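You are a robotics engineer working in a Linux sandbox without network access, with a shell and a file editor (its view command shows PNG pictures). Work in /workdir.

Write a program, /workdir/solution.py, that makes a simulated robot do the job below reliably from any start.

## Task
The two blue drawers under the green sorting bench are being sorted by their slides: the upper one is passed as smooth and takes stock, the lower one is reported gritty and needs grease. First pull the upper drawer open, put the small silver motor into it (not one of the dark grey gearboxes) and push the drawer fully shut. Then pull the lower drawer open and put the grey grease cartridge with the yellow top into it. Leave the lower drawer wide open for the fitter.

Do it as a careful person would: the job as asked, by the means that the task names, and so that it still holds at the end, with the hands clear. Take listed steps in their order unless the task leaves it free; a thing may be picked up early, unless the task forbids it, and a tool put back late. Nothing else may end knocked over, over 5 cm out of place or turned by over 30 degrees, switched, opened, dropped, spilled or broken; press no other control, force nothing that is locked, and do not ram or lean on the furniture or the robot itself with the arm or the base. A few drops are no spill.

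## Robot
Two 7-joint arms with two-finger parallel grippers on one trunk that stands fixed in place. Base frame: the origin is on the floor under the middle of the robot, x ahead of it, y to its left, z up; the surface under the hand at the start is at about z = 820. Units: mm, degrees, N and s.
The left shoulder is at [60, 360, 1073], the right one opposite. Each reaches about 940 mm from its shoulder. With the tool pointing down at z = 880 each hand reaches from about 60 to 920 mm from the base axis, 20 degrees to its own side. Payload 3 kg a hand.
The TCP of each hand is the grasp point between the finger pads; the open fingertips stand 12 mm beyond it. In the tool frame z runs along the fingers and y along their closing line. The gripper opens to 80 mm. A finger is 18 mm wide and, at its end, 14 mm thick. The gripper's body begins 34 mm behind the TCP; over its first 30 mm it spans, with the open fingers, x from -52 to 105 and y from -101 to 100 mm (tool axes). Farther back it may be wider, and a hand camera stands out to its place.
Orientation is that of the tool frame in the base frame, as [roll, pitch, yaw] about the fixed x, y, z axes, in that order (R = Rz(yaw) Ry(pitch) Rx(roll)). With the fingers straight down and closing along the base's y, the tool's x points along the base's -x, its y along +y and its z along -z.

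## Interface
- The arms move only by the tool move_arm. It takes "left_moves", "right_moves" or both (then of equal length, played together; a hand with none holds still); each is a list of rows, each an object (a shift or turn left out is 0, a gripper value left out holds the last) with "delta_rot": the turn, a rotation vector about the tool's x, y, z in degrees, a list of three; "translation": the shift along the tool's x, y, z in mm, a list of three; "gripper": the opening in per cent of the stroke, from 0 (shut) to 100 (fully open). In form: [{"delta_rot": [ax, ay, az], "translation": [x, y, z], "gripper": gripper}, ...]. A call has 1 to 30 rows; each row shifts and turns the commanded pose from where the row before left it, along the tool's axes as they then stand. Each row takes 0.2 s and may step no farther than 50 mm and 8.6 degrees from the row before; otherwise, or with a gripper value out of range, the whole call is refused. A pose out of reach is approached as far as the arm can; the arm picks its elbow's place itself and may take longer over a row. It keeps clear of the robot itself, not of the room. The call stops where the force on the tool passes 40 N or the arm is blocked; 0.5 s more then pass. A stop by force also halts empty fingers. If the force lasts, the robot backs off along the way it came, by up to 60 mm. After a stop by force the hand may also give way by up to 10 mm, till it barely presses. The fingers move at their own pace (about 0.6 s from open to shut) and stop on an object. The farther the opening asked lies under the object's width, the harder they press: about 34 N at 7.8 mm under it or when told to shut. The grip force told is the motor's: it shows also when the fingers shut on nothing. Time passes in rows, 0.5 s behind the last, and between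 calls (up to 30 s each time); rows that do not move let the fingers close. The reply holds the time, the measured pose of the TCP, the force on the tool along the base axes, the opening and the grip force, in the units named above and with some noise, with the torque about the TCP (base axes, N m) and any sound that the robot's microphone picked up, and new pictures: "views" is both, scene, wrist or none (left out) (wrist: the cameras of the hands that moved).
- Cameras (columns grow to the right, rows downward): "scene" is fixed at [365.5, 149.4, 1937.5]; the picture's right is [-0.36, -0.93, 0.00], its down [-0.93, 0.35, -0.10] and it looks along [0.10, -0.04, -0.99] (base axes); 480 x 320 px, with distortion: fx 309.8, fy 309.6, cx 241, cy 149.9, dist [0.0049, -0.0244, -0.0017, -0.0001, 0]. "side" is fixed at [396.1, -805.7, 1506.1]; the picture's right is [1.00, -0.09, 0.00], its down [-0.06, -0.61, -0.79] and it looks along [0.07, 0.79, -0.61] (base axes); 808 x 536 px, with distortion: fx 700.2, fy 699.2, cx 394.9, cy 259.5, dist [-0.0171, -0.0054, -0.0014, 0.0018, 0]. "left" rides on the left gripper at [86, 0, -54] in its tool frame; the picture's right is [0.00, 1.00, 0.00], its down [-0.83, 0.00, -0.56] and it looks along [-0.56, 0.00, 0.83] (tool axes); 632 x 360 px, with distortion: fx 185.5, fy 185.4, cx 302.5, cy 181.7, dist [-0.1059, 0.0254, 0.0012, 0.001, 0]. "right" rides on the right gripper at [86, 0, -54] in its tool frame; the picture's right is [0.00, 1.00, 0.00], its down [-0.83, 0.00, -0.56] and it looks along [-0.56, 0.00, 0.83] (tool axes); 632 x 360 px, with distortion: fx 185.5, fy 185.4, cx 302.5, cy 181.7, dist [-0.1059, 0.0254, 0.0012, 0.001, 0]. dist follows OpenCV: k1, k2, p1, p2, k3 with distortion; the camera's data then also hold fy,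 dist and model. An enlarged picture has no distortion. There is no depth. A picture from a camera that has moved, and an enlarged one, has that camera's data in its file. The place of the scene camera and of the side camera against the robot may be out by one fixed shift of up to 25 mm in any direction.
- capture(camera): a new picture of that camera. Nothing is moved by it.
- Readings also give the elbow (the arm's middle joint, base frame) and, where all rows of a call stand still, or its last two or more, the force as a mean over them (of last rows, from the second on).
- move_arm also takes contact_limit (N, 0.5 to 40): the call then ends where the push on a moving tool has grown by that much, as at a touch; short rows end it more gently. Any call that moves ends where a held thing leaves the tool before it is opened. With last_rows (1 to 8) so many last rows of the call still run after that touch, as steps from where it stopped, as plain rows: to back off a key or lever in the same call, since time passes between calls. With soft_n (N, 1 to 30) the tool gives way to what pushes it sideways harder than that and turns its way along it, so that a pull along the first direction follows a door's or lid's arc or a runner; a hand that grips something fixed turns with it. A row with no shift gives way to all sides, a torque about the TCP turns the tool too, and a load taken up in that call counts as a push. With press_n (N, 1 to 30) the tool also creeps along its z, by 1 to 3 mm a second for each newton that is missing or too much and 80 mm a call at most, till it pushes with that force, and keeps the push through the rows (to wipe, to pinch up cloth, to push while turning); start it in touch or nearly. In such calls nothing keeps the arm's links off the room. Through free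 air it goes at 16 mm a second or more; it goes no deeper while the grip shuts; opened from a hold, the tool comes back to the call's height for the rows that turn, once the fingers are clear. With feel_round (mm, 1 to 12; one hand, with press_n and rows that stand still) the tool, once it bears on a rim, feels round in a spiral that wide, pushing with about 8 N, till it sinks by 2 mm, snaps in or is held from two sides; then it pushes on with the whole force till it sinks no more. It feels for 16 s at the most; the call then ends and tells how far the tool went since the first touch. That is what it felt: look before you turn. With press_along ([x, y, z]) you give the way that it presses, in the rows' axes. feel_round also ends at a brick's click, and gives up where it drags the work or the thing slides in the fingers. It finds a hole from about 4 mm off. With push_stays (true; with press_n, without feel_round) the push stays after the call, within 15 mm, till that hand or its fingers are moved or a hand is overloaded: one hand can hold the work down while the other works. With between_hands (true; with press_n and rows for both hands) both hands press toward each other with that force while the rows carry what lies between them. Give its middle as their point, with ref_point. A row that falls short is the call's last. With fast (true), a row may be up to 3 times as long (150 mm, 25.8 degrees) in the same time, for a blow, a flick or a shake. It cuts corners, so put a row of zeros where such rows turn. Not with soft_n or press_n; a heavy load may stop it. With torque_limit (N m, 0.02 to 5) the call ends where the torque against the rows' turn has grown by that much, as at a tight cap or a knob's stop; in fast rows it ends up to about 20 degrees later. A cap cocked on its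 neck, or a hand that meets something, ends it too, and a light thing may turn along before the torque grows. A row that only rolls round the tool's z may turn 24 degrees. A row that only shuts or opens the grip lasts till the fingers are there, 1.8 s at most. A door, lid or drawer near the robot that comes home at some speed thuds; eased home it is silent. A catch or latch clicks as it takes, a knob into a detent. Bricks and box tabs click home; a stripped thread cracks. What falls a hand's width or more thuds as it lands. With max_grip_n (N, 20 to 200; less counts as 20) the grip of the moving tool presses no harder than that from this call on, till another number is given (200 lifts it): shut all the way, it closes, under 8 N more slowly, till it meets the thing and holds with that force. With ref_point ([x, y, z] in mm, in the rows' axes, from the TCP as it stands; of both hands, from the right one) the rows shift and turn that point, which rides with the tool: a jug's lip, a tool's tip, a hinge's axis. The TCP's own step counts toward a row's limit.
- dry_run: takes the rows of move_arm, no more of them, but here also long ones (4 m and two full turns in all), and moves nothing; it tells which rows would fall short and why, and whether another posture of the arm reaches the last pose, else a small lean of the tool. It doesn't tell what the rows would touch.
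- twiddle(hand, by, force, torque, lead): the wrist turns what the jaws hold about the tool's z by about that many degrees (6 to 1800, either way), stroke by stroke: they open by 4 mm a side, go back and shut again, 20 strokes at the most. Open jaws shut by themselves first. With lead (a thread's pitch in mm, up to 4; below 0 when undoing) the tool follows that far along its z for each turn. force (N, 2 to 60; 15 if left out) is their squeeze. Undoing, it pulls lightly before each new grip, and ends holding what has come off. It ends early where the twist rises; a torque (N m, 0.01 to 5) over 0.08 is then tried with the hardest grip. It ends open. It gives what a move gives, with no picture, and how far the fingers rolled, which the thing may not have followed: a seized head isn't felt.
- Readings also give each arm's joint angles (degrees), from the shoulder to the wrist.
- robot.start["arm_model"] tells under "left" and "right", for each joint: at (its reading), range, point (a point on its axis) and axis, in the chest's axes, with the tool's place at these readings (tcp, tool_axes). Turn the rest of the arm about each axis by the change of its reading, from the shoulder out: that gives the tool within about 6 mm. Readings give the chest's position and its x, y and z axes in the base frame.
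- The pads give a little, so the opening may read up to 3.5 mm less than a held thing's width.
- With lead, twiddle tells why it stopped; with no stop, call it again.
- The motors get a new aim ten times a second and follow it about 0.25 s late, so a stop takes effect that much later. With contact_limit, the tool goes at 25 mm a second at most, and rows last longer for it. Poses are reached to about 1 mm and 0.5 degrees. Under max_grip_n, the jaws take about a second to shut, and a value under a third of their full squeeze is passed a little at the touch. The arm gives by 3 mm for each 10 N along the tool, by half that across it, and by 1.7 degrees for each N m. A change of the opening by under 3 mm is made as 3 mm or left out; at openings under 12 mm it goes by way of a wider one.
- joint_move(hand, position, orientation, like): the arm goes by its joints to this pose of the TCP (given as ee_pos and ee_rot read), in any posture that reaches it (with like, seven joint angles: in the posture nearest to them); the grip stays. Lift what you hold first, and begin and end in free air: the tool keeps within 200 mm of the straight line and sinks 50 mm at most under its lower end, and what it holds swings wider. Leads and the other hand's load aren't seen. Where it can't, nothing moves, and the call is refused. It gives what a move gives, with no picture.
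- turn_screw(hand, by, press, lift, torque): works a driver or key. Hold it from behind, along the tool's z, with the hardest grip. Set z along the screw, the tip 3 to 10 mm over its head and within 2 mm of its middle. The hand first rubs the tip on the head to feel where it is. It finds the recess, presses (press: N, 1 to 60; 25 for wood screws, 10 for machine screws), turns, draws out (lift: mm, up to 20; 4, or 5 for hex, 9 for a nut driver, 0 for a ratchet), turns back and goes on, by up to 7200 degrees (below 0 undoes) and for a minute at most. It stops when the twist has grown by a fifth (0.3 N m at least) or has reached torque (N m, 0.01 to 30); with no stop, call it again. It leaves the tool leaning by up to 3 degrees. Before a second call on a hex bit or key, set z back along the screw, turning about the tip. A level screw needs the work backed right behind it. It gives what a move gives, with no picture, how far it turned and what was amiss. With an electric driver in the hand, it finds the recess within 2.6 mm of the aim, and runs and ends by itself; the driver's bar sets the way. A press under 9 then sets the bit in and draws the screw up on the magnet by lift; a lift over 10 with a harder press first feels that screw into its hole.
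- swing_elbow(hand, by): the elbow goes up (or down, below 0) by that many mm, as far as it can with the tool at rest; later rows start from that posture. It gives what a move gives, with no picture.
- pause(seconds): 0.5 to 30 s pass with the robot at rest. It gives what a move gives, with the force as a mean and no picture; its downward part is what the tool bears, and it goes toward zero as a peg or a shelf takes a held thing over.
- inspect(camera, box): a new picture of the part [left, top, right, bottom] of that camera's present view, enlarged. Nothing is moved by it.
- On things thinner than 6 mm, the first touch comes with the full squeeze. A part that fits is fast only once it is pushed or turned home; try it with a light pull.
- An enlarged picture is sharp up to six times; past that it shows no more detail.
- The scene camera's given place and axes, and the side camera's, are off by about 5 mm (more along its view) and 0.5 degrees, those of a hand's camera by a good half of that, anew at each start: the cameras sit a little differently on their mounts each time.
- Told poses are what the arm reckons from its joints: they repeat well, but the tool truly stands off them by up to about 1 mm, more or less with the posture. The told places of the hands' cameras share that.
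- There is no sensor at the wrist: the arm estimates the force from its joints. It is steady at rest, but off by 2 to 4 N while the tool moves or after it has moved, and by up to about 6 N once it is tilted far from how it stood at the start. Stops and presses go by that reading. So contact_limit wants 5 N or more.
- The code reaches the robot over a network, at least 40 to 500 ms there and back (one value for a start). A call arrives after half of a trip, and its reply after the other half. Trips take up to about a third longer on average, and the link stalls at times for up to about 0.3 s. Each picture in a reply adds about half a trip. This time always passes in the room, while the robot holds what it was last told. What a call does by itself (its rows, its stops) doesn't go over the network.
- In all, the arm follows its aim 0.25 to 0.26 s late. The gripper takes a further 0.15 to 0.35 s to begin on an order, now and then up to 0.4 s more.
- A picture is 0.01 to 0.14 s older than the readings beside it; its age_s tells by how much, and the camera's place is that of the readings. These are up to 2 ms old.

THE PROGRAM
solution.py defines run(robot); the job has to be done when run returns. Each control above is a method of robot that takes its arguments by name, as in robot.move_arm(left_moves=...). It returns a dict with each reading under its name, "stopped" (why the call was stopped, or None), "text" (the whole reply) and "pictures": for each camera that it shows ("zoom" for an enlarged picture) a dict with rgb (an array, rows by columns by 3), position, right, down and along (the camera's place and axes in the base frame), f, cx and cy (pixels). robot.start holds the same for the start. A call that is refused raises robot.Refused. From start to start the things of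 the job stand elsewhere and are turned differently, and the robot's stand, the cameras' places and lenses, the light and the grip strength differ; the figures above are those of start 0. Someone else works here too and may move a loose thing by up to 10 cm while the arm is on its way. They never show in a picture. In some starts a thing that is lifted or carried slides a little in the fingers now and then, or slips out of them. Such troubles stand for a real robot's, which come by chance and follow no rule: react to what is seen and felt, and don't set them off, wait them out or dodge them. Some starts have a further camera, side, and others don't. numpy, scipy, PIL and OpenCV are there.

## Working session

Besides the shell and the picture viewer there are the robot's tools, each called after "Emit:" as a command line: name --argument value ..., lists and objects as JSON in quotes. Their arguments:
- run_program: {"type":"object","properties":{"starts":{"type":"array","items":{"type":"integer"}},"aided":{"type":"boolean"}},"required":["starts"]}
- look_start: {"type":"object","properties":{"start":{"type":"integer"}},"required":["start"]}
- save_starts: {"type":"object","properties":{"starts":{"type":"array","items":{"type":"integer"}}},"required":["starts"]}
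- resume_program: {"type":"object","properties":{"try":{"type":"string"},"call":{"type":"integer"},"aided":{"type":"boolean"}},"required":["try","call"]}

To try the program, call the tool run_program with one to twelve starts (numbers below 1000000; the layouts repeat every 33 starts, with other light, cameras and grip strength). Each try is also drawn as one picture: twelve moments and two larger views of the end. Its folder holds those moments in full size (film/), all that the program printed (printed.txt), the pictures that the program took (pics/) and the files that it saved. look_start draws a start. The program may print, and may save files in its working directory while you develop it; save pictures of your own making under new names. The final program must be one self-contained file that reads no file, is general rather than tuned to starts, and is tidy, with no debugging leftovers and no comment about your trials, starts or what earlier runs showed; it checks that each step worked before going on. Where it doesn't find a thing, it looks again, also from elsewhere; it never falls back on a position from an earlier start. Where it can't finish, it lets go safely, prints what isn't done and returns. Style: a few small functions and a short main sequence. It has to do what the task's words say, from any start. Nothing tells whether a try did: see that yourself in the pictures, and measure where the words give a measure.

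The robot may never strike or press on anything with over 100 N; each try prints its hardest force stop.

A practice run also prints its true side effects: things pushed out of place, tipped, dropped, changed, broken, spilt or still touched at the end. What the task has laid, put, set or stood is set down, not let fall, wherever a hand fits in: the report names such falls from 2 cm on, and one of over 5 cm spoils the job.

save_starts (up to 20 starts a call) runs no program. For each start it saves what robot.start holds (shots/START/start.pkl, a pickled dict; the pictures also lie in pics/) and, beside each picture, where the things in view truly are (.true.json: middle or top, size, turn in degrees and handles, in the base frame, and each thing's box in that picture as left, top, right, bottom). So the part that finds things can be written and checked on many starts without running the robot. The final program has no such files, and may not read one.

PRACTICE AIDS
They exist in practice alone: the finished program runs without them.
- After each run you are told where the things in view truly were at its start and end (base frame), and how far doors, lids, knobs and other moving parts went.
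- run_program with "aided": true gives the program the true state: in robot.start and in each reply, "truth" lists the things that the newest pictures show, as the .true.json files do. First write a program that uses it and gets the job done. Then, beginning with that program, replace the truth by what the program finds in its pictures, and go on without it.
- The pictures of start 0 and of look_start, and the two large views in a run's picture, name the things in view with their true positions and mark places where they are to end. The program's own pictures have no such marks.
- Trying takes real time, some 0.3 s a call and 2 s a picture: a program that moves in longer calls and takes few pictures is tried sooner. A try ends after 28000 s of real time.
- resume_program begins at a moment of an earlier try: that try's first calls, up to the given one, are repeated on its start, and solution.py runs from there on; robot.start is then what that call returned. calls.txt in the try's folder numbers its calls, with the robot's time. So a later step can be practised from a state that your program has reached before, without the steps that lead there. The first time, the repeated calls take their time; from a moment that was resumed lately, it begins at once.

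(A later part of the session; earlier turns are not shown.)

View /workdir/dev/m1.png

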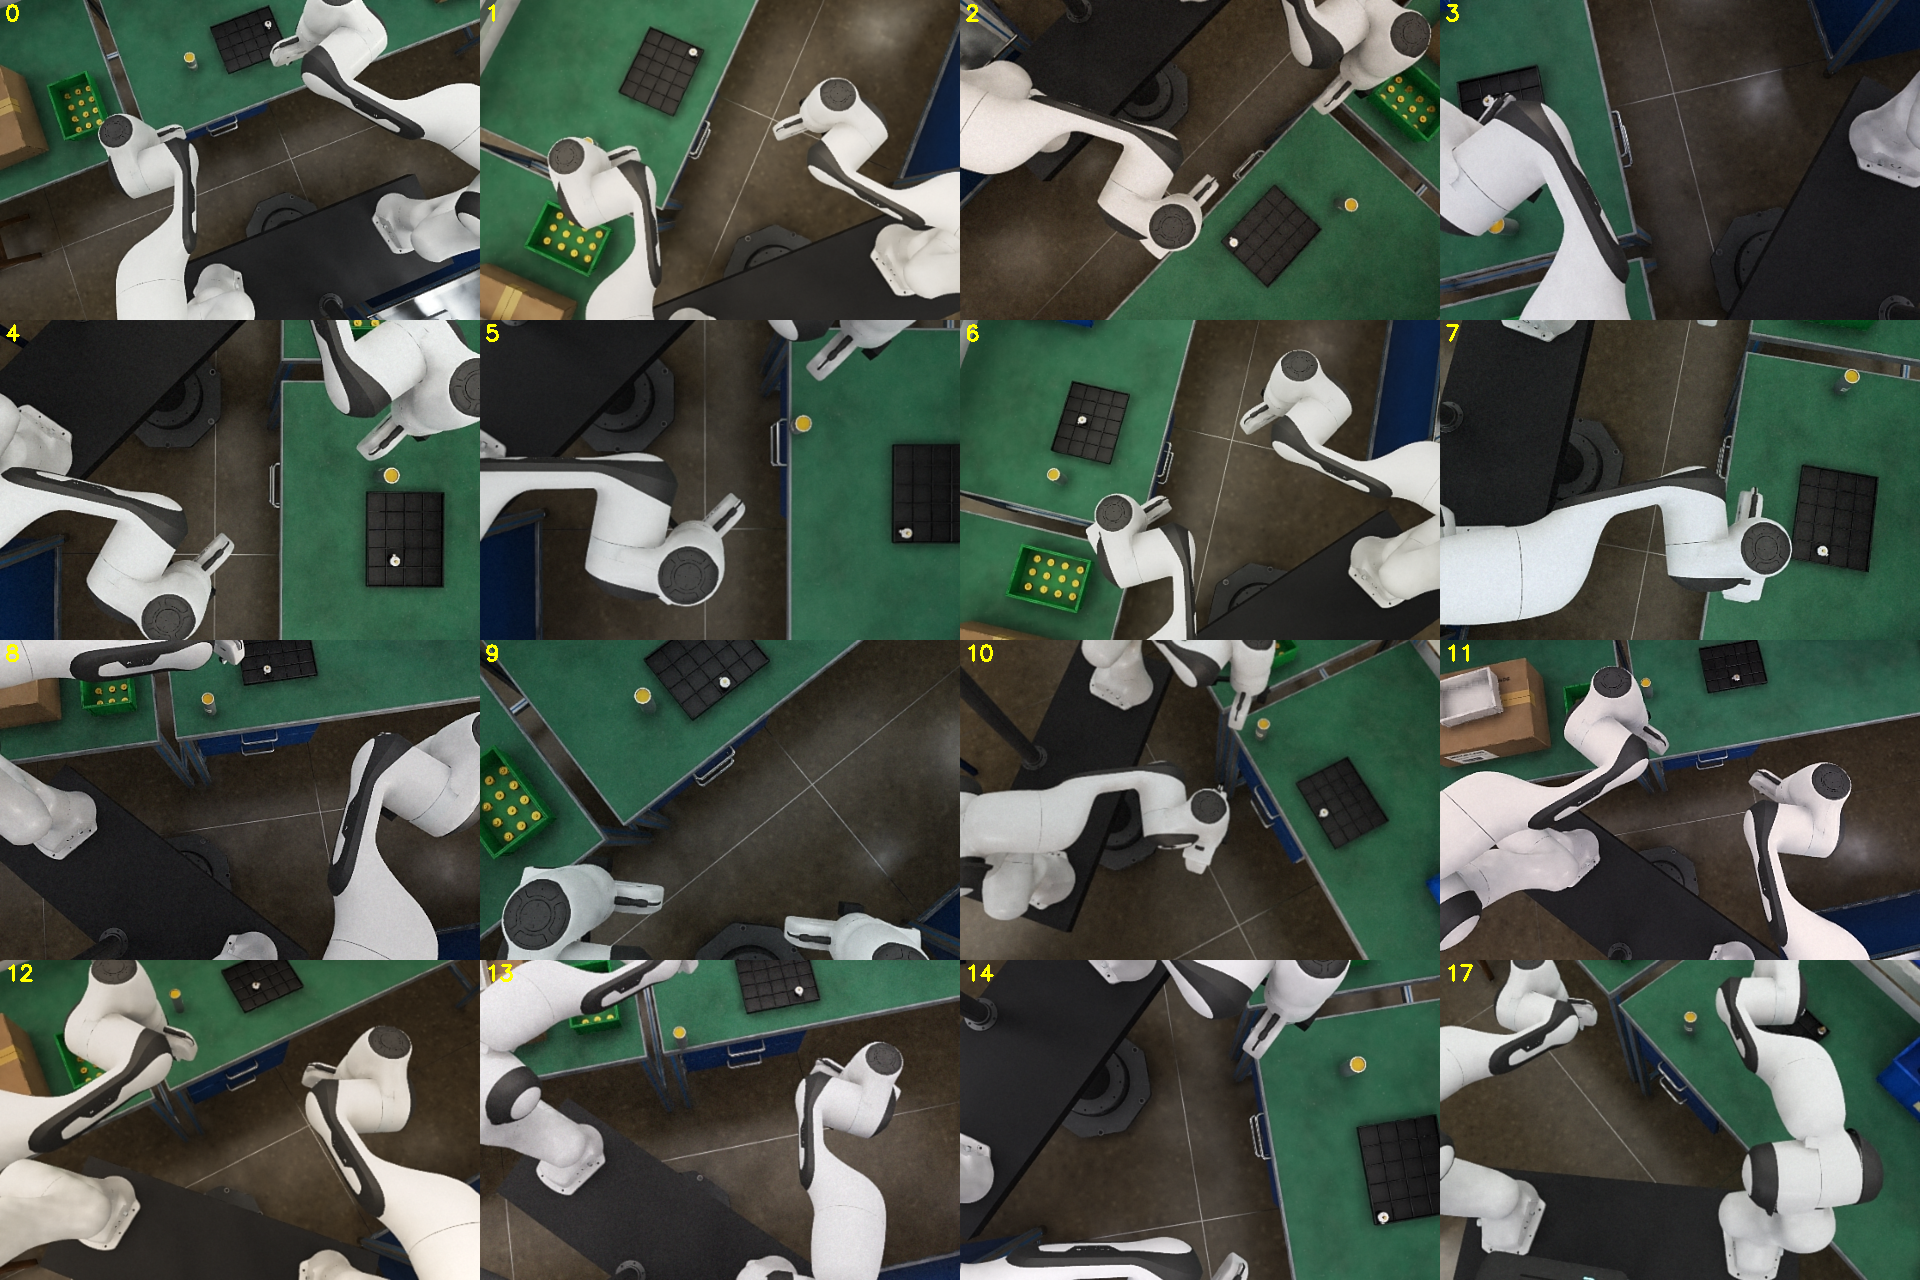

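View /workdir/dev/m2.png

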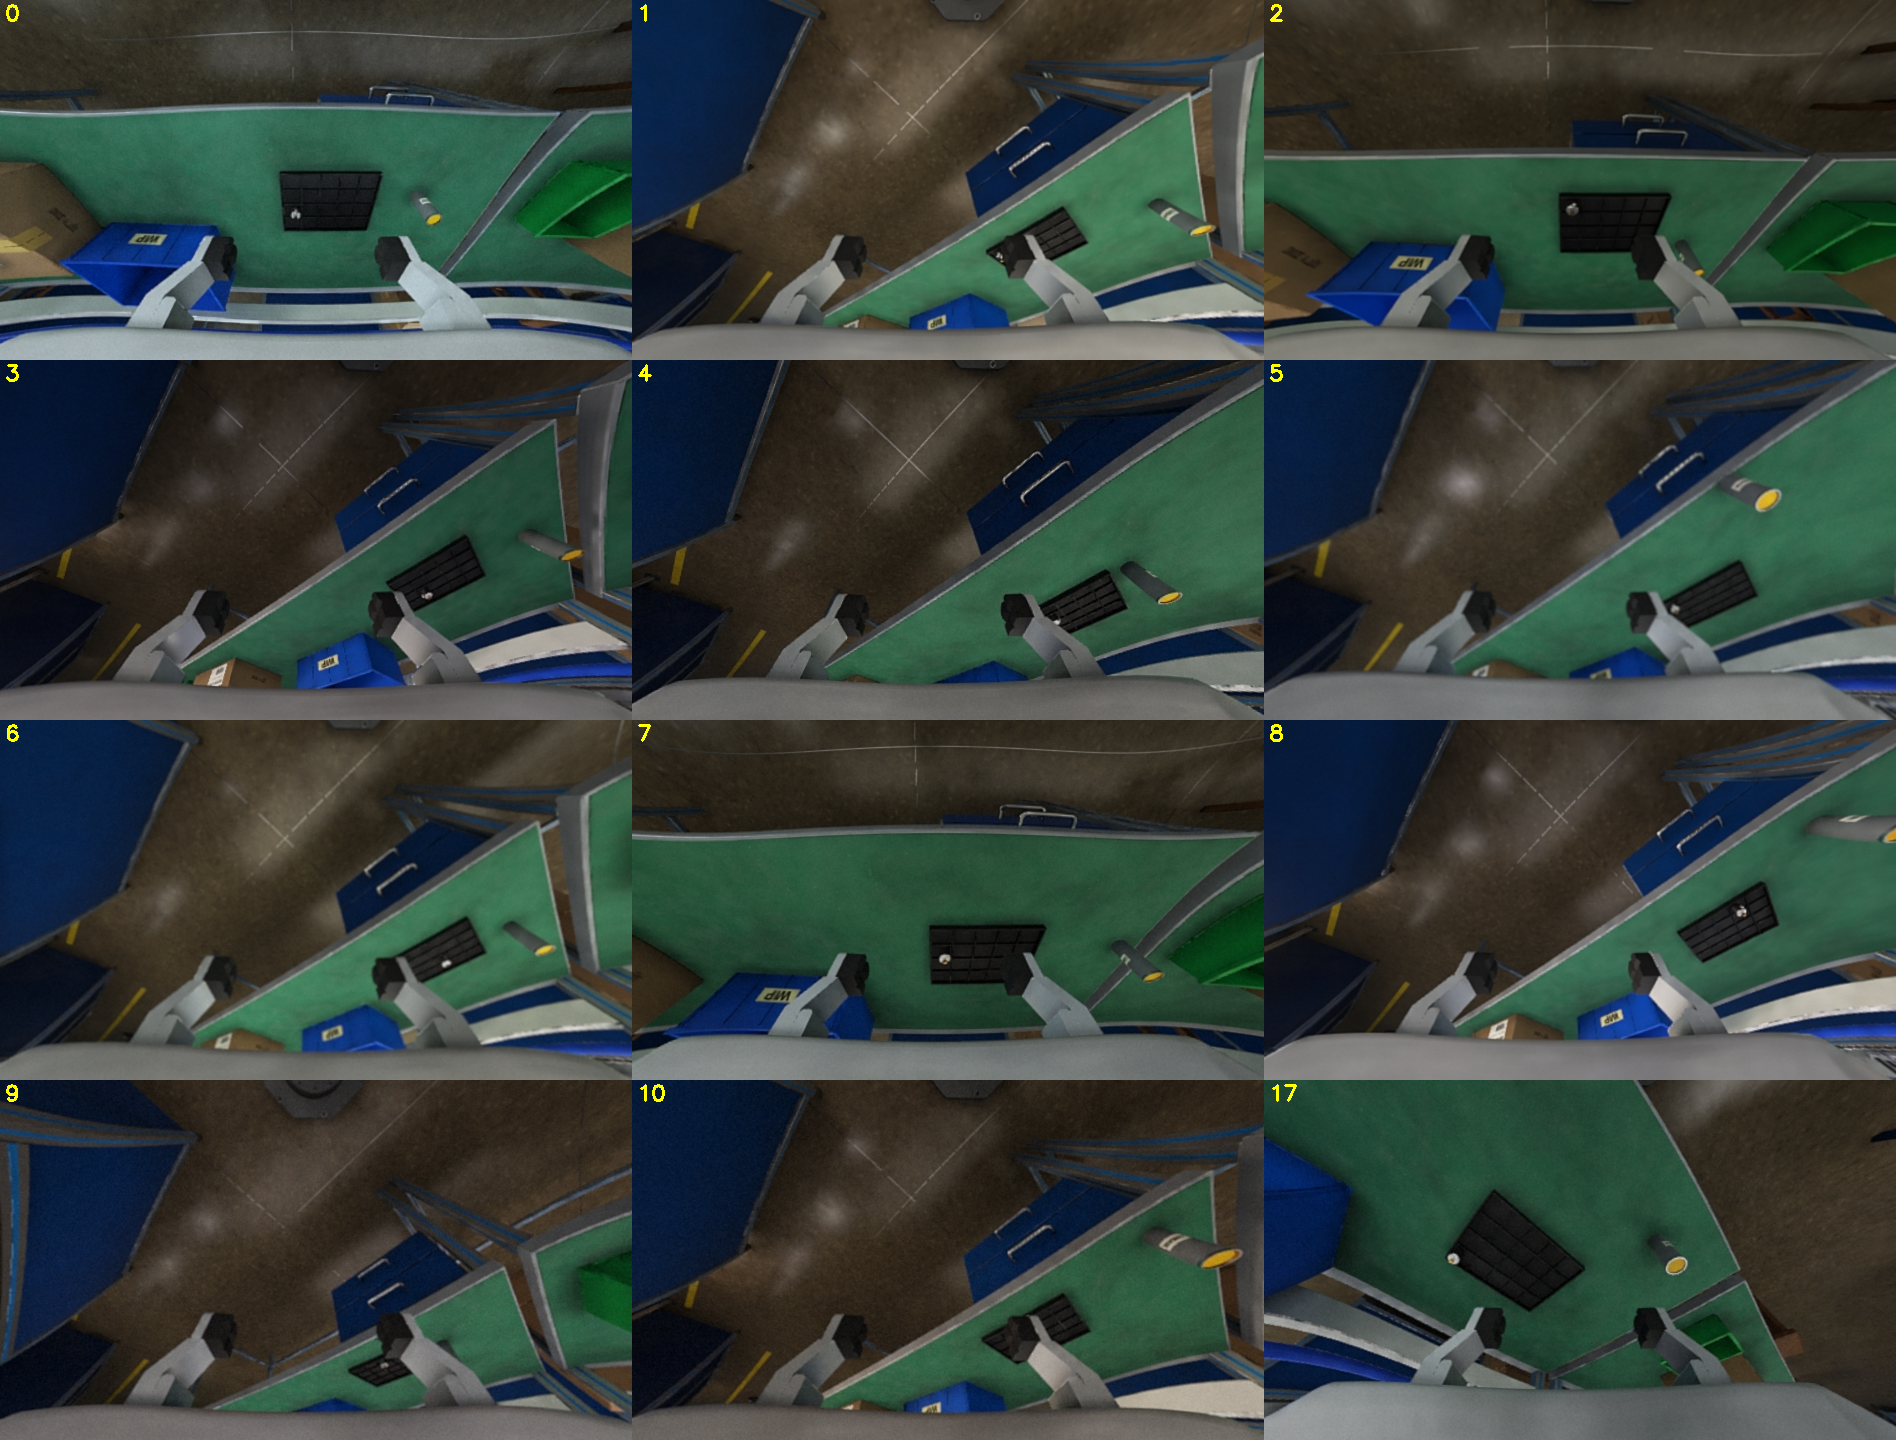

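View /workdir/dev/m3.png

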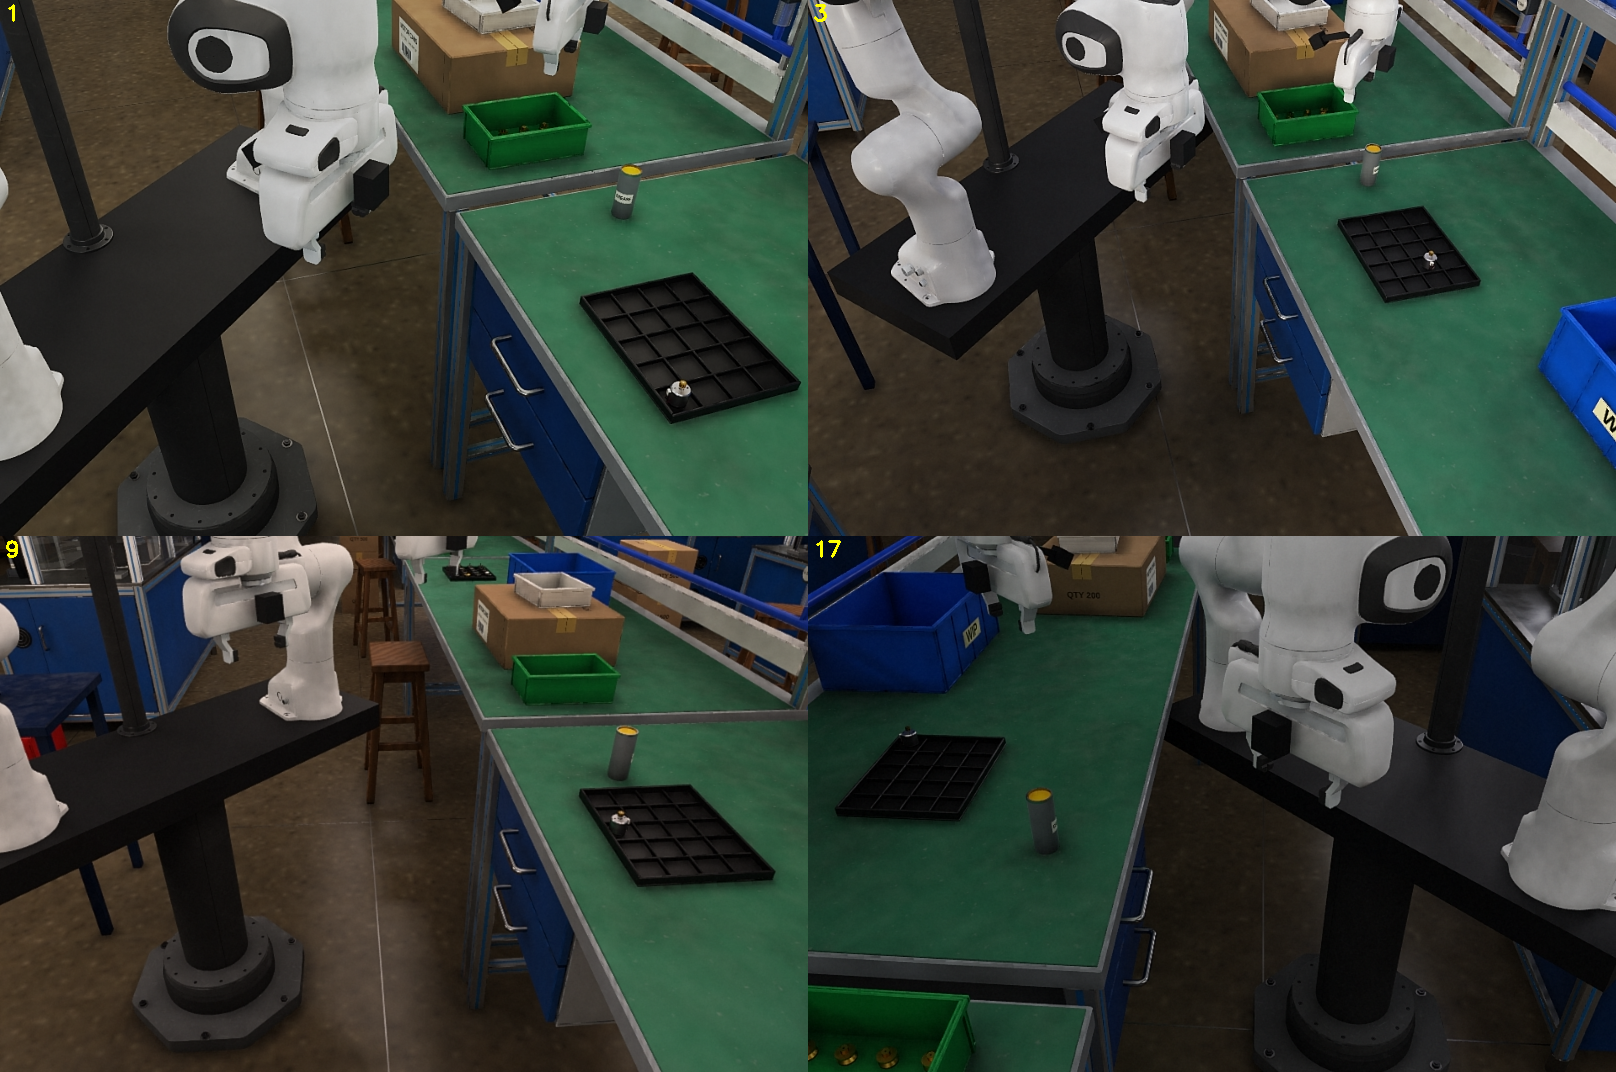

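```bash
cd /workdir; cat > dev/fkcheck.py <<'E'
import pickle, numpy as np
A=[0,0,0,82.5,-82.5,0,88]; D=[0,0,316,0,384,0,0]; AL=np.radians([0,-90,90,90,-90,90,90])
def fk(q):
    T=np.eye(4); out=[]
    for a,d,al,t in zip(A,D,AL,q):
        ca,sa,c,s=np.cos(al),np.sin(al),np.cos(t),np.sin(t)
        T=T@np.array([[c,-s,0,a],[s*ca,c*ca,-sa,-d*sa],[s*sa,c*sa,ca,d*ca],[0,0,0,1]]); out.append(T)
    return out
for s in [0,1,5,9,17,28]:
    d=pickle.load(open(f'shots/{s}/start.pkl','rb'))
    for h in('left','right'):
        m=d['arm_model'][h]; r=np.array(m['at'])
        sg=-1 if h=='left' else 1
        for off in (0,):
            q=np.radians([sg*r[0],r[1],sg*r[2],-r[3],sg*r[4],180-r[5],sg*r[6]])
            F=fk(q); tcp=F[6][:3,3]+207*F[6][:3,2]+[60,-sg*360,0]
            print(s,h,r.round(0),(tcp-m['tcp']).round(2),[round(float(F[i][:3,2]@m['axis'][i]),3) for i in range(7)],(F[6][:3,:3].T@np.array(m['tool_axes']).T).round(3)[:,0], m['range'][6])
E
python3 dev/fkcheck.py
```

```text
0 left [ -1.  -6.   4. 130.   1.  56.   2.] [0.02 0.03 0.02] [-1.0, 1.0, -1.0, -1.0, -1.0, -1.0, -1.0] [-1. -0. -0.] [-209.0, 119.0]
0 right [17.  9.  5. 97. -1. 74. 22.] [-0.05 -0.05 -0.04] [1.0, 1.0, 1.0, -1.0, 1.0, -1.0, 1.0] [-1. -0.  0.] [-209.0, 119.0]
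1 left [  1.  -8.  -2. 123.  -0.  65.  -0.] [ 0.02 -0.02  0.01] [-1.0, 1.0, -1.0, -1.0, -1.0, -1.0, -1.0] [-1. -0.  0.] [-209.0, 119.0]
1 right [ 17. -13.   7. 129.   2.  63.  24.] [ 0.02 -0.01  0.09] [1.0, 1.0, 1.0, -1.0, 1.0, -1.0, 1.0] [-1.  0. -0.] [-209.0, 119.0]
5 left [ -5. -23.   0. 137.   0.  66.  -5.] [-0.01 -0.02 -0.02] [-1.0, 1.0, -1.0, -1.0, -1.0, -1.0, -1.0] [-1. -0. -0.] [-209.0, 119.0]
5 right [ 30.   5.   4. 108.  -0.  67.  34.] [ 0.03 -0.01  0.03] [1.0, 1.0, 1.0, -1.0, 1.0, -1.0, 1.0] [-1.  0. -0.] [-209.0, 119.0]
9 left [  2. -32.  -0. 143.  -0.  70.   1.] [ 0.  0. -0.] [-1.0, 1.0, -1.0, -1.0, -1.0, -1.0, -1.0] [-1. -0. -0.] [-209.0, 119.0]
9 right [ 36. -14.   6. 134.   2.  59.  41.] [0.   0.03 0.01] [1.0, 1.0, 1.0, -1.0, 1.0, -1.0, 1.0] [-1.  0. -0.] [-209.0, 119.0]
17 left [ 11. -10.   6. 135.   1.  55.  16.] [-0.01  0.04  0.07] [-1.0, 1.0, -1.0, -1.0, -1.0, -1.0, -1.0] [-1.  0. -0.] [-209.0, 119.0]
17 right [  3.  -8.   3. 125.   1.  63.   6.] [-0.02  0.02  0.05] [1.0, 1.0, 1.0, -1.0, 1.0, -1.0, 1.0] [-1. -0. -0.] [-209.0, 119.0]
28 left [ -0.  -8.  -0. 119.  -0.  69.  -0.] [ 0.02 -0.01 -0.02] [-1.0, 1.0, -1.0, -1.0, -1.0, -1.0, -1.0] [-1.  0. -0.] [-209.0, 119.0]
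28 right [15. 14.  4. 98. -1. 67. 20.] [ 0.06 -0.01 -0.05] [1.0, 1.0, 1.0, -1.0, 1.0, -1.0, 1.0] [-1.  0.  0.] [-209.0, 119.0]
```

```bash
cd /workdir; cat > dev/lib0.py <<'E'
import numpy as np, pickle, cv2
from scipy.spatial.transform import Rotation as Rot
def pose(r,h): return np.array(r[h+'_ee_pos'],float), Rot.from_euler('xyz',r[h+'_ee_rot'],degrees=True).as_matrix()
def toolR(az,tilt,roll=0):
    # tool z: tilt from straight down toward azimuth az; roll 0: camera on the near/lower side
    return Rot.from_euler('z',az,degrees=True).as_matrix()@Rot.from_euler('y',-tilt,degrees=True).as_matrix()@np.diag([-1.,1,-1])@Rot.from_euler('z',roll,degrees=True).as_matrix()
def rows(p0,R0,p1,R1,step=30,turn=6,grip=None):
    rv=Rot.from_matrix(R0.T@R1).as_rotvec()
    n=max(1,int(np.ceil(max(np.linalg.norm(p1-p0)/step,np.degrees(np.linalg.norm(rv))/turn))))
    out=[];R=R0
    for i in range(n):
        row={'translation':(R.T@(p1-p0)/n).tolist(),'delta_rot':np.degrees(rv/n).tolist()}
        if grip is not None: row['gripper']=grip
        out.append(row); R=R@Rot.from_rotvec(rv/n).as_matrix()
    return out
class Bot:
    def __init__(s,robot): s.r=robot; s.last=robot.start; s.shots={}
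    def show(s,h,tag=''):
        r=s.last; print(tag,h,r[h+'_ee_pos'],r[h+'_ee_rot'],'q',r[h+'_joint angles'],'el',r[h+'_elbow'],'F',r[h+'_ft_force'],'w',r[h+'_width'],r['stopped'],'t',r['time'])
    def go(s,h,p,R,step=30,grip=None,**kw):
        rs=rows(*pose(s.last,h),np.array(p,float),R,step=step,grip=grip)
        for i in range(0,len(rs),30):
            s.last=s.r.move_arm(**{h+'_moves':rs[i:i+30]},**kw)
            if s.last['stopped']: break
        s.show(h)
    def zoom(s,name,cam,box):
        r=s.r.inspect(camera=cam,box=box); p=r['pictures']['zoom']; s.keep(name,p); return r
    def cap(s,name,cam):
        r=s.r.capture(camera=cam); s.keep(name,r['pictures'][cam]); return r
    def keep(s,name,p):
        s.shots[name]=p; cv2.imwrite('x_'+name+'.png',p['rgb'][:,:,::-1]); pickle.dump(s.shots,open('x_shots.pkl','wb'))
E
cat dev/lib0.py > solution.py; cat >> solution.py <<'E'
def run(robot):
    b=Bot(robot)
    r=b.zoom('hand','side',[220,60,440,280]); print(r['text']); print({k:(v.shape if k=='rgb' else v) for k,v in r['pictures']['zoom'].items()}, list(r))
    b.zoom('handles','side',[440,280,640,520])
    b.zoom('motor','side',[640,350,720,430])
    ax=np.array([1,1,0])/2**.5; H=np.array([622,99,704.])
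    b.go('right',H-260*ax+[0,0,200],toolR(45,20))
    b.cap('r1','right')
    r=b.zoom('r1z','right',[200,80,420,260]); print({k:(v.shape if k=='rgb' else v) for k,v in r['pictures']['zoom'].items()})
    b.go('right',H-150*ax+[0,0,100],toolR(45,45))
    b.cap('r2','right')
    b.go('right',H-100*ax+[0,0,30],toolR(45,70))
    b.cap('r3','right'); b.cap('s3','side')
    b.zoom('r3z','right',[200,120,420,300])
    p,R=pose(b.last,'right')
    for d in (100,200,300):
        r=robot.dry_run(right_moves=rows(p,R,p-d*ax,R)); print(d,r['text'], [k for k in r])
    r=robot.dry_run(right_moves=rows(p,R,p-300*ax-[0,0,134],R)); print(r['text'])
    b.go('right',H-150*ax+[0,0,100],toolR(45,45))
    b.go('right',[300,-50,1000],toolR(0,0))
    b.cap('r4','right'); b.cap('s4','side'); b.cap('sc4','scene')
    print(b.last['text'])
E
```

```text
(no output)
```

Emit:
run_program --starts '[1]' --aided true

```text
start 1: the program ran to its end; ended at 20 s after 21 calls; force stops 0; side effects: none; picture: runs/003_start1/film.png
truly, at the start (base frame, mm): sorting bench upper drawer middle [786.0, 263.0, 680.0], slid to 0.0 (shut 0.0, open 416.0); pinion motor middle [866.0, 31.0, 841.0], turned -149.0 degrees; sorting bench second drawer middle [786.0, 263.0, 547.0], slid to 0.0 (shut 0.0, open 416.0); grease cartridge middle [697.0, 425.0, 865.0], turned -3.0 degrees; brass pulley middle [439.0, 498.0, 831.0], turned 138.0 degrees; brass pulley middle [473.0, 530.0, 831.0], turned 58.0 degrees; brass pulley middle [504.0, 561.0, 831.0], turned -90.0 degrees; parts bin middle [460.0, 573.0, 855.0], turned -45.0 degrees; brass pulley middle [413.0, 528.0, 831.0], turned 52.0 degrees; brass pulley middle [445.0, 555.0, 831.0], turned -39.0 degrees; brass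 pulley middle [535.0, 590.0, 831.0], turned 97.0 degrees; brass pulley middle [476.0, 589.0, 831.0], turned -172.0 degrees; brass pulley middle [508.0, 619.0, 831.0], turned 153.0 degrees; brass pulley middle [384.0, 554.0, 831.0], turned -112.0 degrees; brass pulley middle [414.0, 585.0, 831.0], turned -66.0 degrees; brass pulley middle [446.0, 615.0, 831.0], turned 134.0 degrees
truly, at the end (base frame, mm): sorting bench upper drawer middle [786.0, 263.0, 680.0], slid to 0.0 (shut 0.0, open 416.0); pinion motor middle [866.0, 31.0, 841.0], turned -149.0 degrees; sorting bench second drawer middle [786.0, 263.0, 547.0], slid to 0.0 (shut 0.0, open 416.0); grease cartridge middle [697.0, 425.0, 865.0], turned -3.0 degrees; brass pulley middle [439.0, 498.0, 831.0], turned 138.0 degrees; brass pulley middle [473.0, 530.0, 831.0], turned 58.0 degrees; brass pulley middle [504.0, 561.0, 831.0], turned -90.0 degrees; parts bin middle [460.0, 573.0, 855.0], turned -45.0 degrees; brass pulley middle [413.0, 528.0, 831.0], turned 52.0 degrees; brass pulley middle [445.0, 555.0, 831.0], turned -39.0 degrees; brass pulley middle [535.0, 590.0, 831.0], turned 97.0 degrees; brass pulley middle [476.0, 589.0, 831.0], turned -172.0 degrees; brass pulley middle [508.0, 619.0, 831.0], turned 153.0 degrees; brass pulley middle [384.0, 554.0, 831.0], turned -112.0 degrees; brass pulley middle [414.0, 585.0, 831.0], turned -66.0 degrees; brass pulley middle [446.0, 615.0, 831.0], turned 134.0 degrees
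truly, parts that move: sorting bench upper drawer slides from 0 (shut) to 416 (open) mm: 0 at the start, 0 to 0 on the way, 0 at the end; sorting bench second drawer slides from 0 (shut) to 416 (open) mm: 0 at the start, 0 to 0 on the way, 0 at the end
0.0, 44.5, -135.1] q [98.6, 50.0, -54.9, 127.6, 143.3, 34.8, -112.8] el [86.0, -79.8, 1240.0] F [-2.4, -1.3, 0.7] w 79.9 None t 9.1
 right [532.1, 8.4, 773.0] [179.9, 56.1, -135.2] q [92.4, 54.0, -49.4, 124.8, 163.6, 43.3, -129.4] el [110.0, -69.9, 1215.0] F [-2.5, -2.0, 0.6] w 79.9 None t 10.9
100 right hand would fall short: row 1, 2, 3, 4 (row 1: joint 5 at its end (1 is at the shoulder); short by 15.0 mm and 0.0 degrees; no clear posture reaches the last pose from here; it does with the tool turned by [-12.0, 3.0, -9.0] degrees about the base axes) ['stopped', 'text', 'right hand would fall short', 'truth', 'pictures']
200 right hand would fall short: row 1, 2, 3, 4, 5 (row 1: joint 5 at its end (1 is at the shoulder); short by 19.0 mm and 0.0 degrees; another posture of the arm reaches the last pose) ['stopped', 'text', 'right hand would fall short', 'truth', 'pictures']
300 right hand would fall short: row 1, 2, 3, 4, 6 (row 1: joint 5 at its end (1 is at the shoulder); short by 20.0 mm and 0.0 degrees; another posture of the arm reaches the last pose) ['stopped', 'text', 'right hand would fall short', 'truth', 'pictures']
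right hand would fall short: row 1, 2, 3, 4, 5, 6, 7, 8 (row 1: joint 5 at its end (1 is at the shoulder); short by 25.0 mm and 0.0 degrees; no clear posture reaches the last pose from here; it does with the tool turned by [-11.0, 11.0, 0.0] degrees about the base axes)
 right [515.7, -6.3, 804.1] [-179.7, 44.9, -134.7] q [92.8, 44.8, -49.7, 126.5, 144.9, 31.2, -120.2] el [109.9, -97.0, 1258.8] F [-2.4, -1.0, -0.5] w 79.9 None t 14.4
 right [300.8, -51.9, 999.7] [179.7, 0.1, -179.9] q [163.6, 51.8, -114.7, 149.0, 50.2, 68.7, 13.5] el [-137.1, -224.1, 1294.9] F [-0.6, -0.6, -0.2] w 79.9 None t 18.8
time: 18.8
left_ee_pos: [566.6, 366.3, 1106.1]
left_ee_rot: [180.0, 0.0, 180.0]
left_ft_force: [-1.7, 1.5, 2.7]
left_wrist_torque: [-0.25, -0.4, -0.09]
left_width: 79.9
left_gripper_force: 0.1
left_joint angles: [1.3, -8.4, -1.9, 123.0, -0.3, 65.5, -0.5]
left_elbow: [94.9, 361.9, 1397.9]
right_ee_pos: [300.8, -51.9, 999.7]
right_ee_rot: [179.7, 0.1, -179.9]
right_ft_force: [-0.6, -0.6, -0.2]
right_wrist_torque: [0.19, -0.07, 0.09]
right_width: 79.9
right_gripper_force: 0.0
right_joint angles: [163.6, 51.8, -114.7, 149.0, 50.2, 68.7, 13.5]
right_elbow: [-137.1, -224.1, 1294.9]
right joints allow a turn about the tool's z of: [110.0, -220.0]
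chest position: [0.0, -0.0, 1073.0]
chest axes: [[1.0, 0.0, 0.0], [0.0, 1.0, 0.0], [0.0, 0.0, 1.0]]
```

```bash
cd /workdir; ls runs/003_start1 runs/003_start1/*/; cat runs/003_start1/printed.txt | cut -c1-700 | head -16; cat runs/003_start1/calls.txt | cut -c1-150 | head -30
```

```text
runs/003_start1:
calls.txt
film
film.png
pics
printed.txt
solution.py
x_hand.png
x_handles.png
x_motor.png
x_r1.png
x_r1z.png
x_r2.png
x_r3.png
x_r3z.png
x_r4.png
x_s3.png
x_s4.png
x_sc4.png
x_shots.pkl

runs/003_start1/film/:
00_0s.png
01_0s.png
02_9s.png
03_9s.png
04_14s.png
05_14s.png
06_20s.png
07_20s.png
08_20s.png
09_20s.png
10_20s.png
11_20s.png

runs/003_start1/pics/:
000_left.json
000_left.png
000_right.json
000_right.png
000_scene.json
000_scene.png
000_side.json
000_side.png
001_zoom.json
001_zoom.png
002_zoom.json
002_zoom.png
003_zoom.json
003_zoom.png
005_right.json
005_right.png
006_zoom.json
006_zoom.png
009_right.json
009_right.png
011_right.json
011_right.png
012_side.json
012_side.png
013_zoom.json
013_zoom.png
021_right.json
021_right.png
022_side.json
022_side.png
024_scene.json
024_scene.png
2.44 times; it has an f, cx and cy of its own
{'position': array([ 842.1, -698.5, 1543.2]), 'right': array([0.8804, 0.4742, 0.    ]), 'down': array([ 0.2929, -0.5439, -0.7864]), 'along': array([-0.3729,  0.6924, -0.6177]), 'f': 1776.6, 'cx': 563.1, 'cy': 488.3, 'age_s': 0.075, 'rgb': (539, 808, 3)} ['stopped', 'text', '2.44 times; it has an f, cx and cy of its own', 'truth', 'pictures']
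 right [438.2, -84.3, 903.7] [180.0, 20.3, -134.8] q [30.8, 0.9, 8.8, 155.0, 23.9, 4.4, -29.1] el [128.1, -305.1, 1387.8] F [-0.8, -1.8, 1.2] w 79.9 None t 3.8
{'position': array([ 367.9, -154.3,  925.4]), 'right': array([-7.073e-01,  7.070e-01, -2.000e-04]), 'down': array([0.41  , 0.4105, 0.8144]), 'along': array([ 0.5758,  0.5759, -0.5803]), 'f': 344.7, 'cx': 300.7, 'cy': 203.5, 'age_s': 0.053, 'rgb': (357, 632, 3)}
 right [515.5, -8.0, 803.3] [180.0, 44.5, -135.1] q [98.6, 50.0, -54.9, 127.6, 143.3, 34.8, -112.8] el [86.0, -79.8, 1240.0] F [-2.4, -1.3, 0.7] w 79.9 None t 9.1
 right [532.1, 8.4, 773.0] [179.9, 56.1, -135.2] q [92.4, 54.0, -49.4, 124.8, 163.6, 43.3, -129.4] el [110.0, -69.9, 1215.0] F [-2.5, -2.0, 0.6] w 79.9 None t 10.9
100 right hand would fall short: row 1, 2, 3, 4 (row 1: joint 5 at its end (1 is at the shoulder); short by 15.0 mm and 0.0 degrees; no clear posture reaches the last pose from here; it does with the tool turned by [-12.0, 3.0, -9.0] degrees about the base axes) ['stopped', 'text', 'right hand would fall short', 'truth', 'pictures']
200 right hand would fall short: row 1, 2, 3, 4, 5 (row 1: joint 5 at its end (1 is at the shoulder); short by 19.0 mm and 0.0 degrees; another posture of the arm reaches the last pose) ['stopped', 'text', 'right hand would fall short', 'truth', 'pictures']
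300 right hand would fall short: row 1, 2, 3, 4, 6 (row 1: joint 5 at its end (1 is at the shoulder); short by 20.0 mm and 0.0 degrees; another posture of the arm reaches the last pose) ['stopped', 'text', 'right hand would fall short', 'truth', 'pictures']
right hand would fall short: row 1, 2, 3, 4, 5, 6, 7, 8 (row 1: joint 5 at its end (1 is at the shoulder); short by 25.0 mm and 0.0 degrees; no clear posture reaches the last pose from here; it does with the tool turned by [-11.0, 11.0, 0.0] degrees about the base axes)
 right [515.7, -6.3, 804.1] [-179.7, 44.9, -134.7] q [92.8, 44.8, -49.7, 126.5, 144.9, 31.2, -120.2] el [109.9, -97.0, 1258.8] F [-2.4, -1.0, -0.5] w 79.9 None t 14.4
 right [300.8, -51.9, 999.7] [179.7, 0.1, -179.9] q [163.6, 51.8, -114.7, 149.0, 50.2, 68.7, 13.5] el [-137.1, -224.1, 1294.9] F [-0.6, -0.6, -0.2] w 79.9 None t 18.8
time: 18.8
left_ee_pos: [566.6, 366.3, 1106.1]
left_ee_rot: [180.0, 0.0, 180.0]
left_ft_force: [-1.7, 1.5, 2.7]
1 0.2 s inspect
2 0.6 s inspect
3 1.0 s inspect
4 3.8 s move_arm
5 4.0 s capture
6 4.4 s inspect
7 9.1 s move_arm
8 9.4 s capture
9 10.9 s move_arm
10 11.1 s capture
11 11.5 s capture
12 12.0 s inspect
13 12.4 s dry_run
14 12.6 s dry_run
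15 12.9 s dry_run
16 13.2 s dry_run
17 14.4 s move_arm
18 18.8 s move_arm
19 19.1 s capture
20 19.5 s capture
21 20.0 s capture
```

View /workdir/runs/003_start1/film.png

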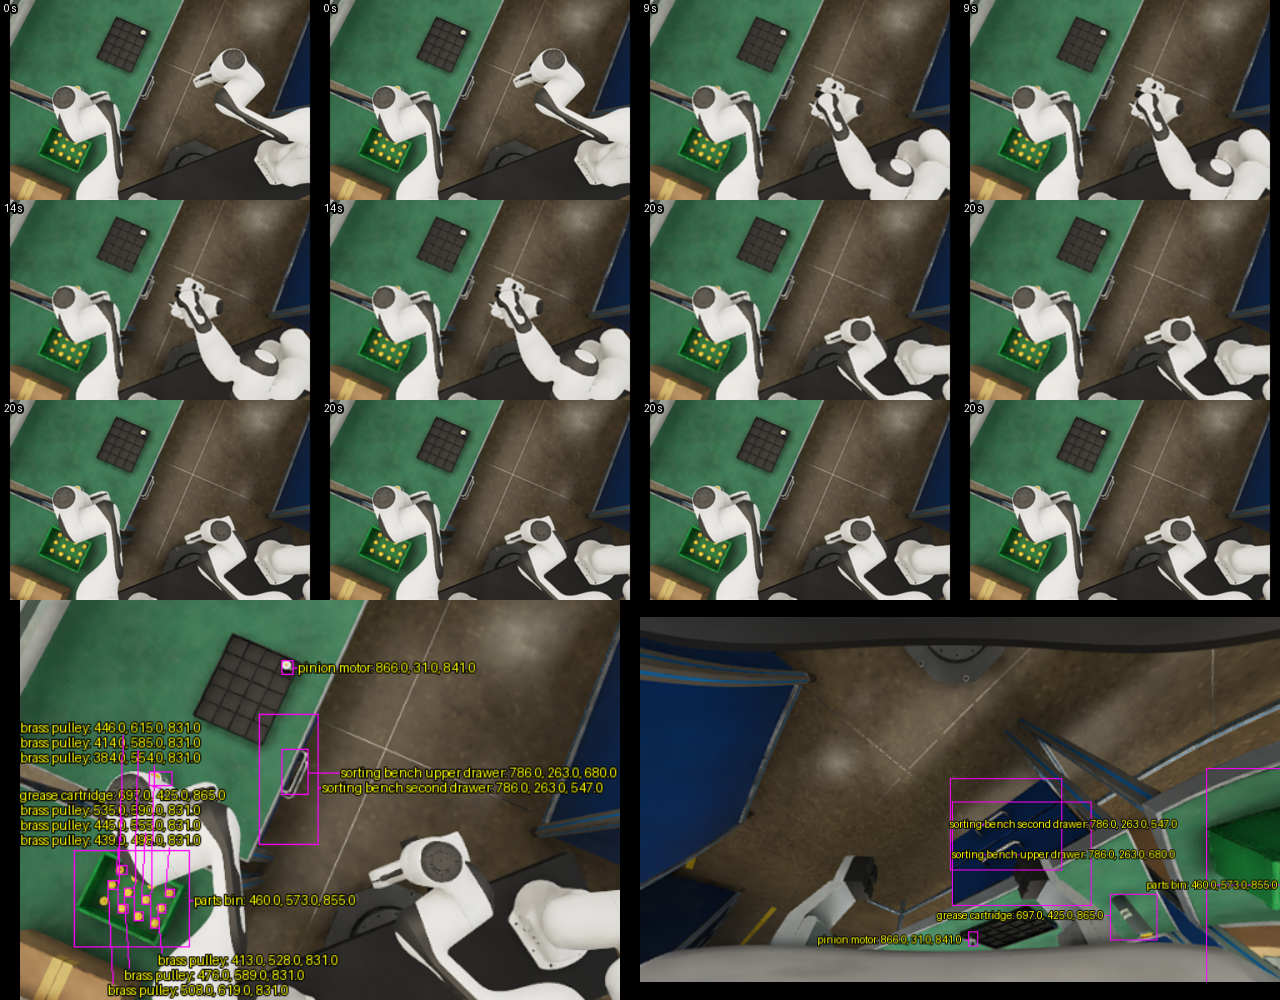

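```bash
cd /workdir; cat > dev/tile.py <<'E'
import sys, cv2, numpy as np
out=sys.argv[1]; cols=int(sys.argv[2]); W=int(sys.argv[3]); fs=sys.argv[4:]
ims=[]
for f in fs:
    im=cv2.imread(f); s=W/im.shape[1]; im=cv2.resize(im,None,fx=s,fy=s,interpolation=cv2.INTER_AREA if s<1 else cv2.INTER_CUBIC)[:,:W]
    cv2.putText(im,'/'.join(f.split('/')[-2:])[-32:],(3,14),0,0.45,(0,255,255),1); ims.append(im)
rows=[ims[i:i+cols] for i in range(0,len(ims),cols)]
M=np.zeros((sum(max(i.shape[0] for i in r) for r in rows),cols*W,3),np.uint8); y=0
for r in rows:
    for k,i in enumerate(r): M[y:y+i.shape[0],k*W:k*W+i.shape[1]]=i
    y+=max(i.shape[0] for i in r)
cv2.imwrite(out,M)
E
cd runs/003_start1; python3 ../../dev/tile.py ../../dev/t.png 2 780 x_hand.png x_handles.png x_motor.png x_s3.png x_r3z.png x_r2.png
```

```text
(no output)
```

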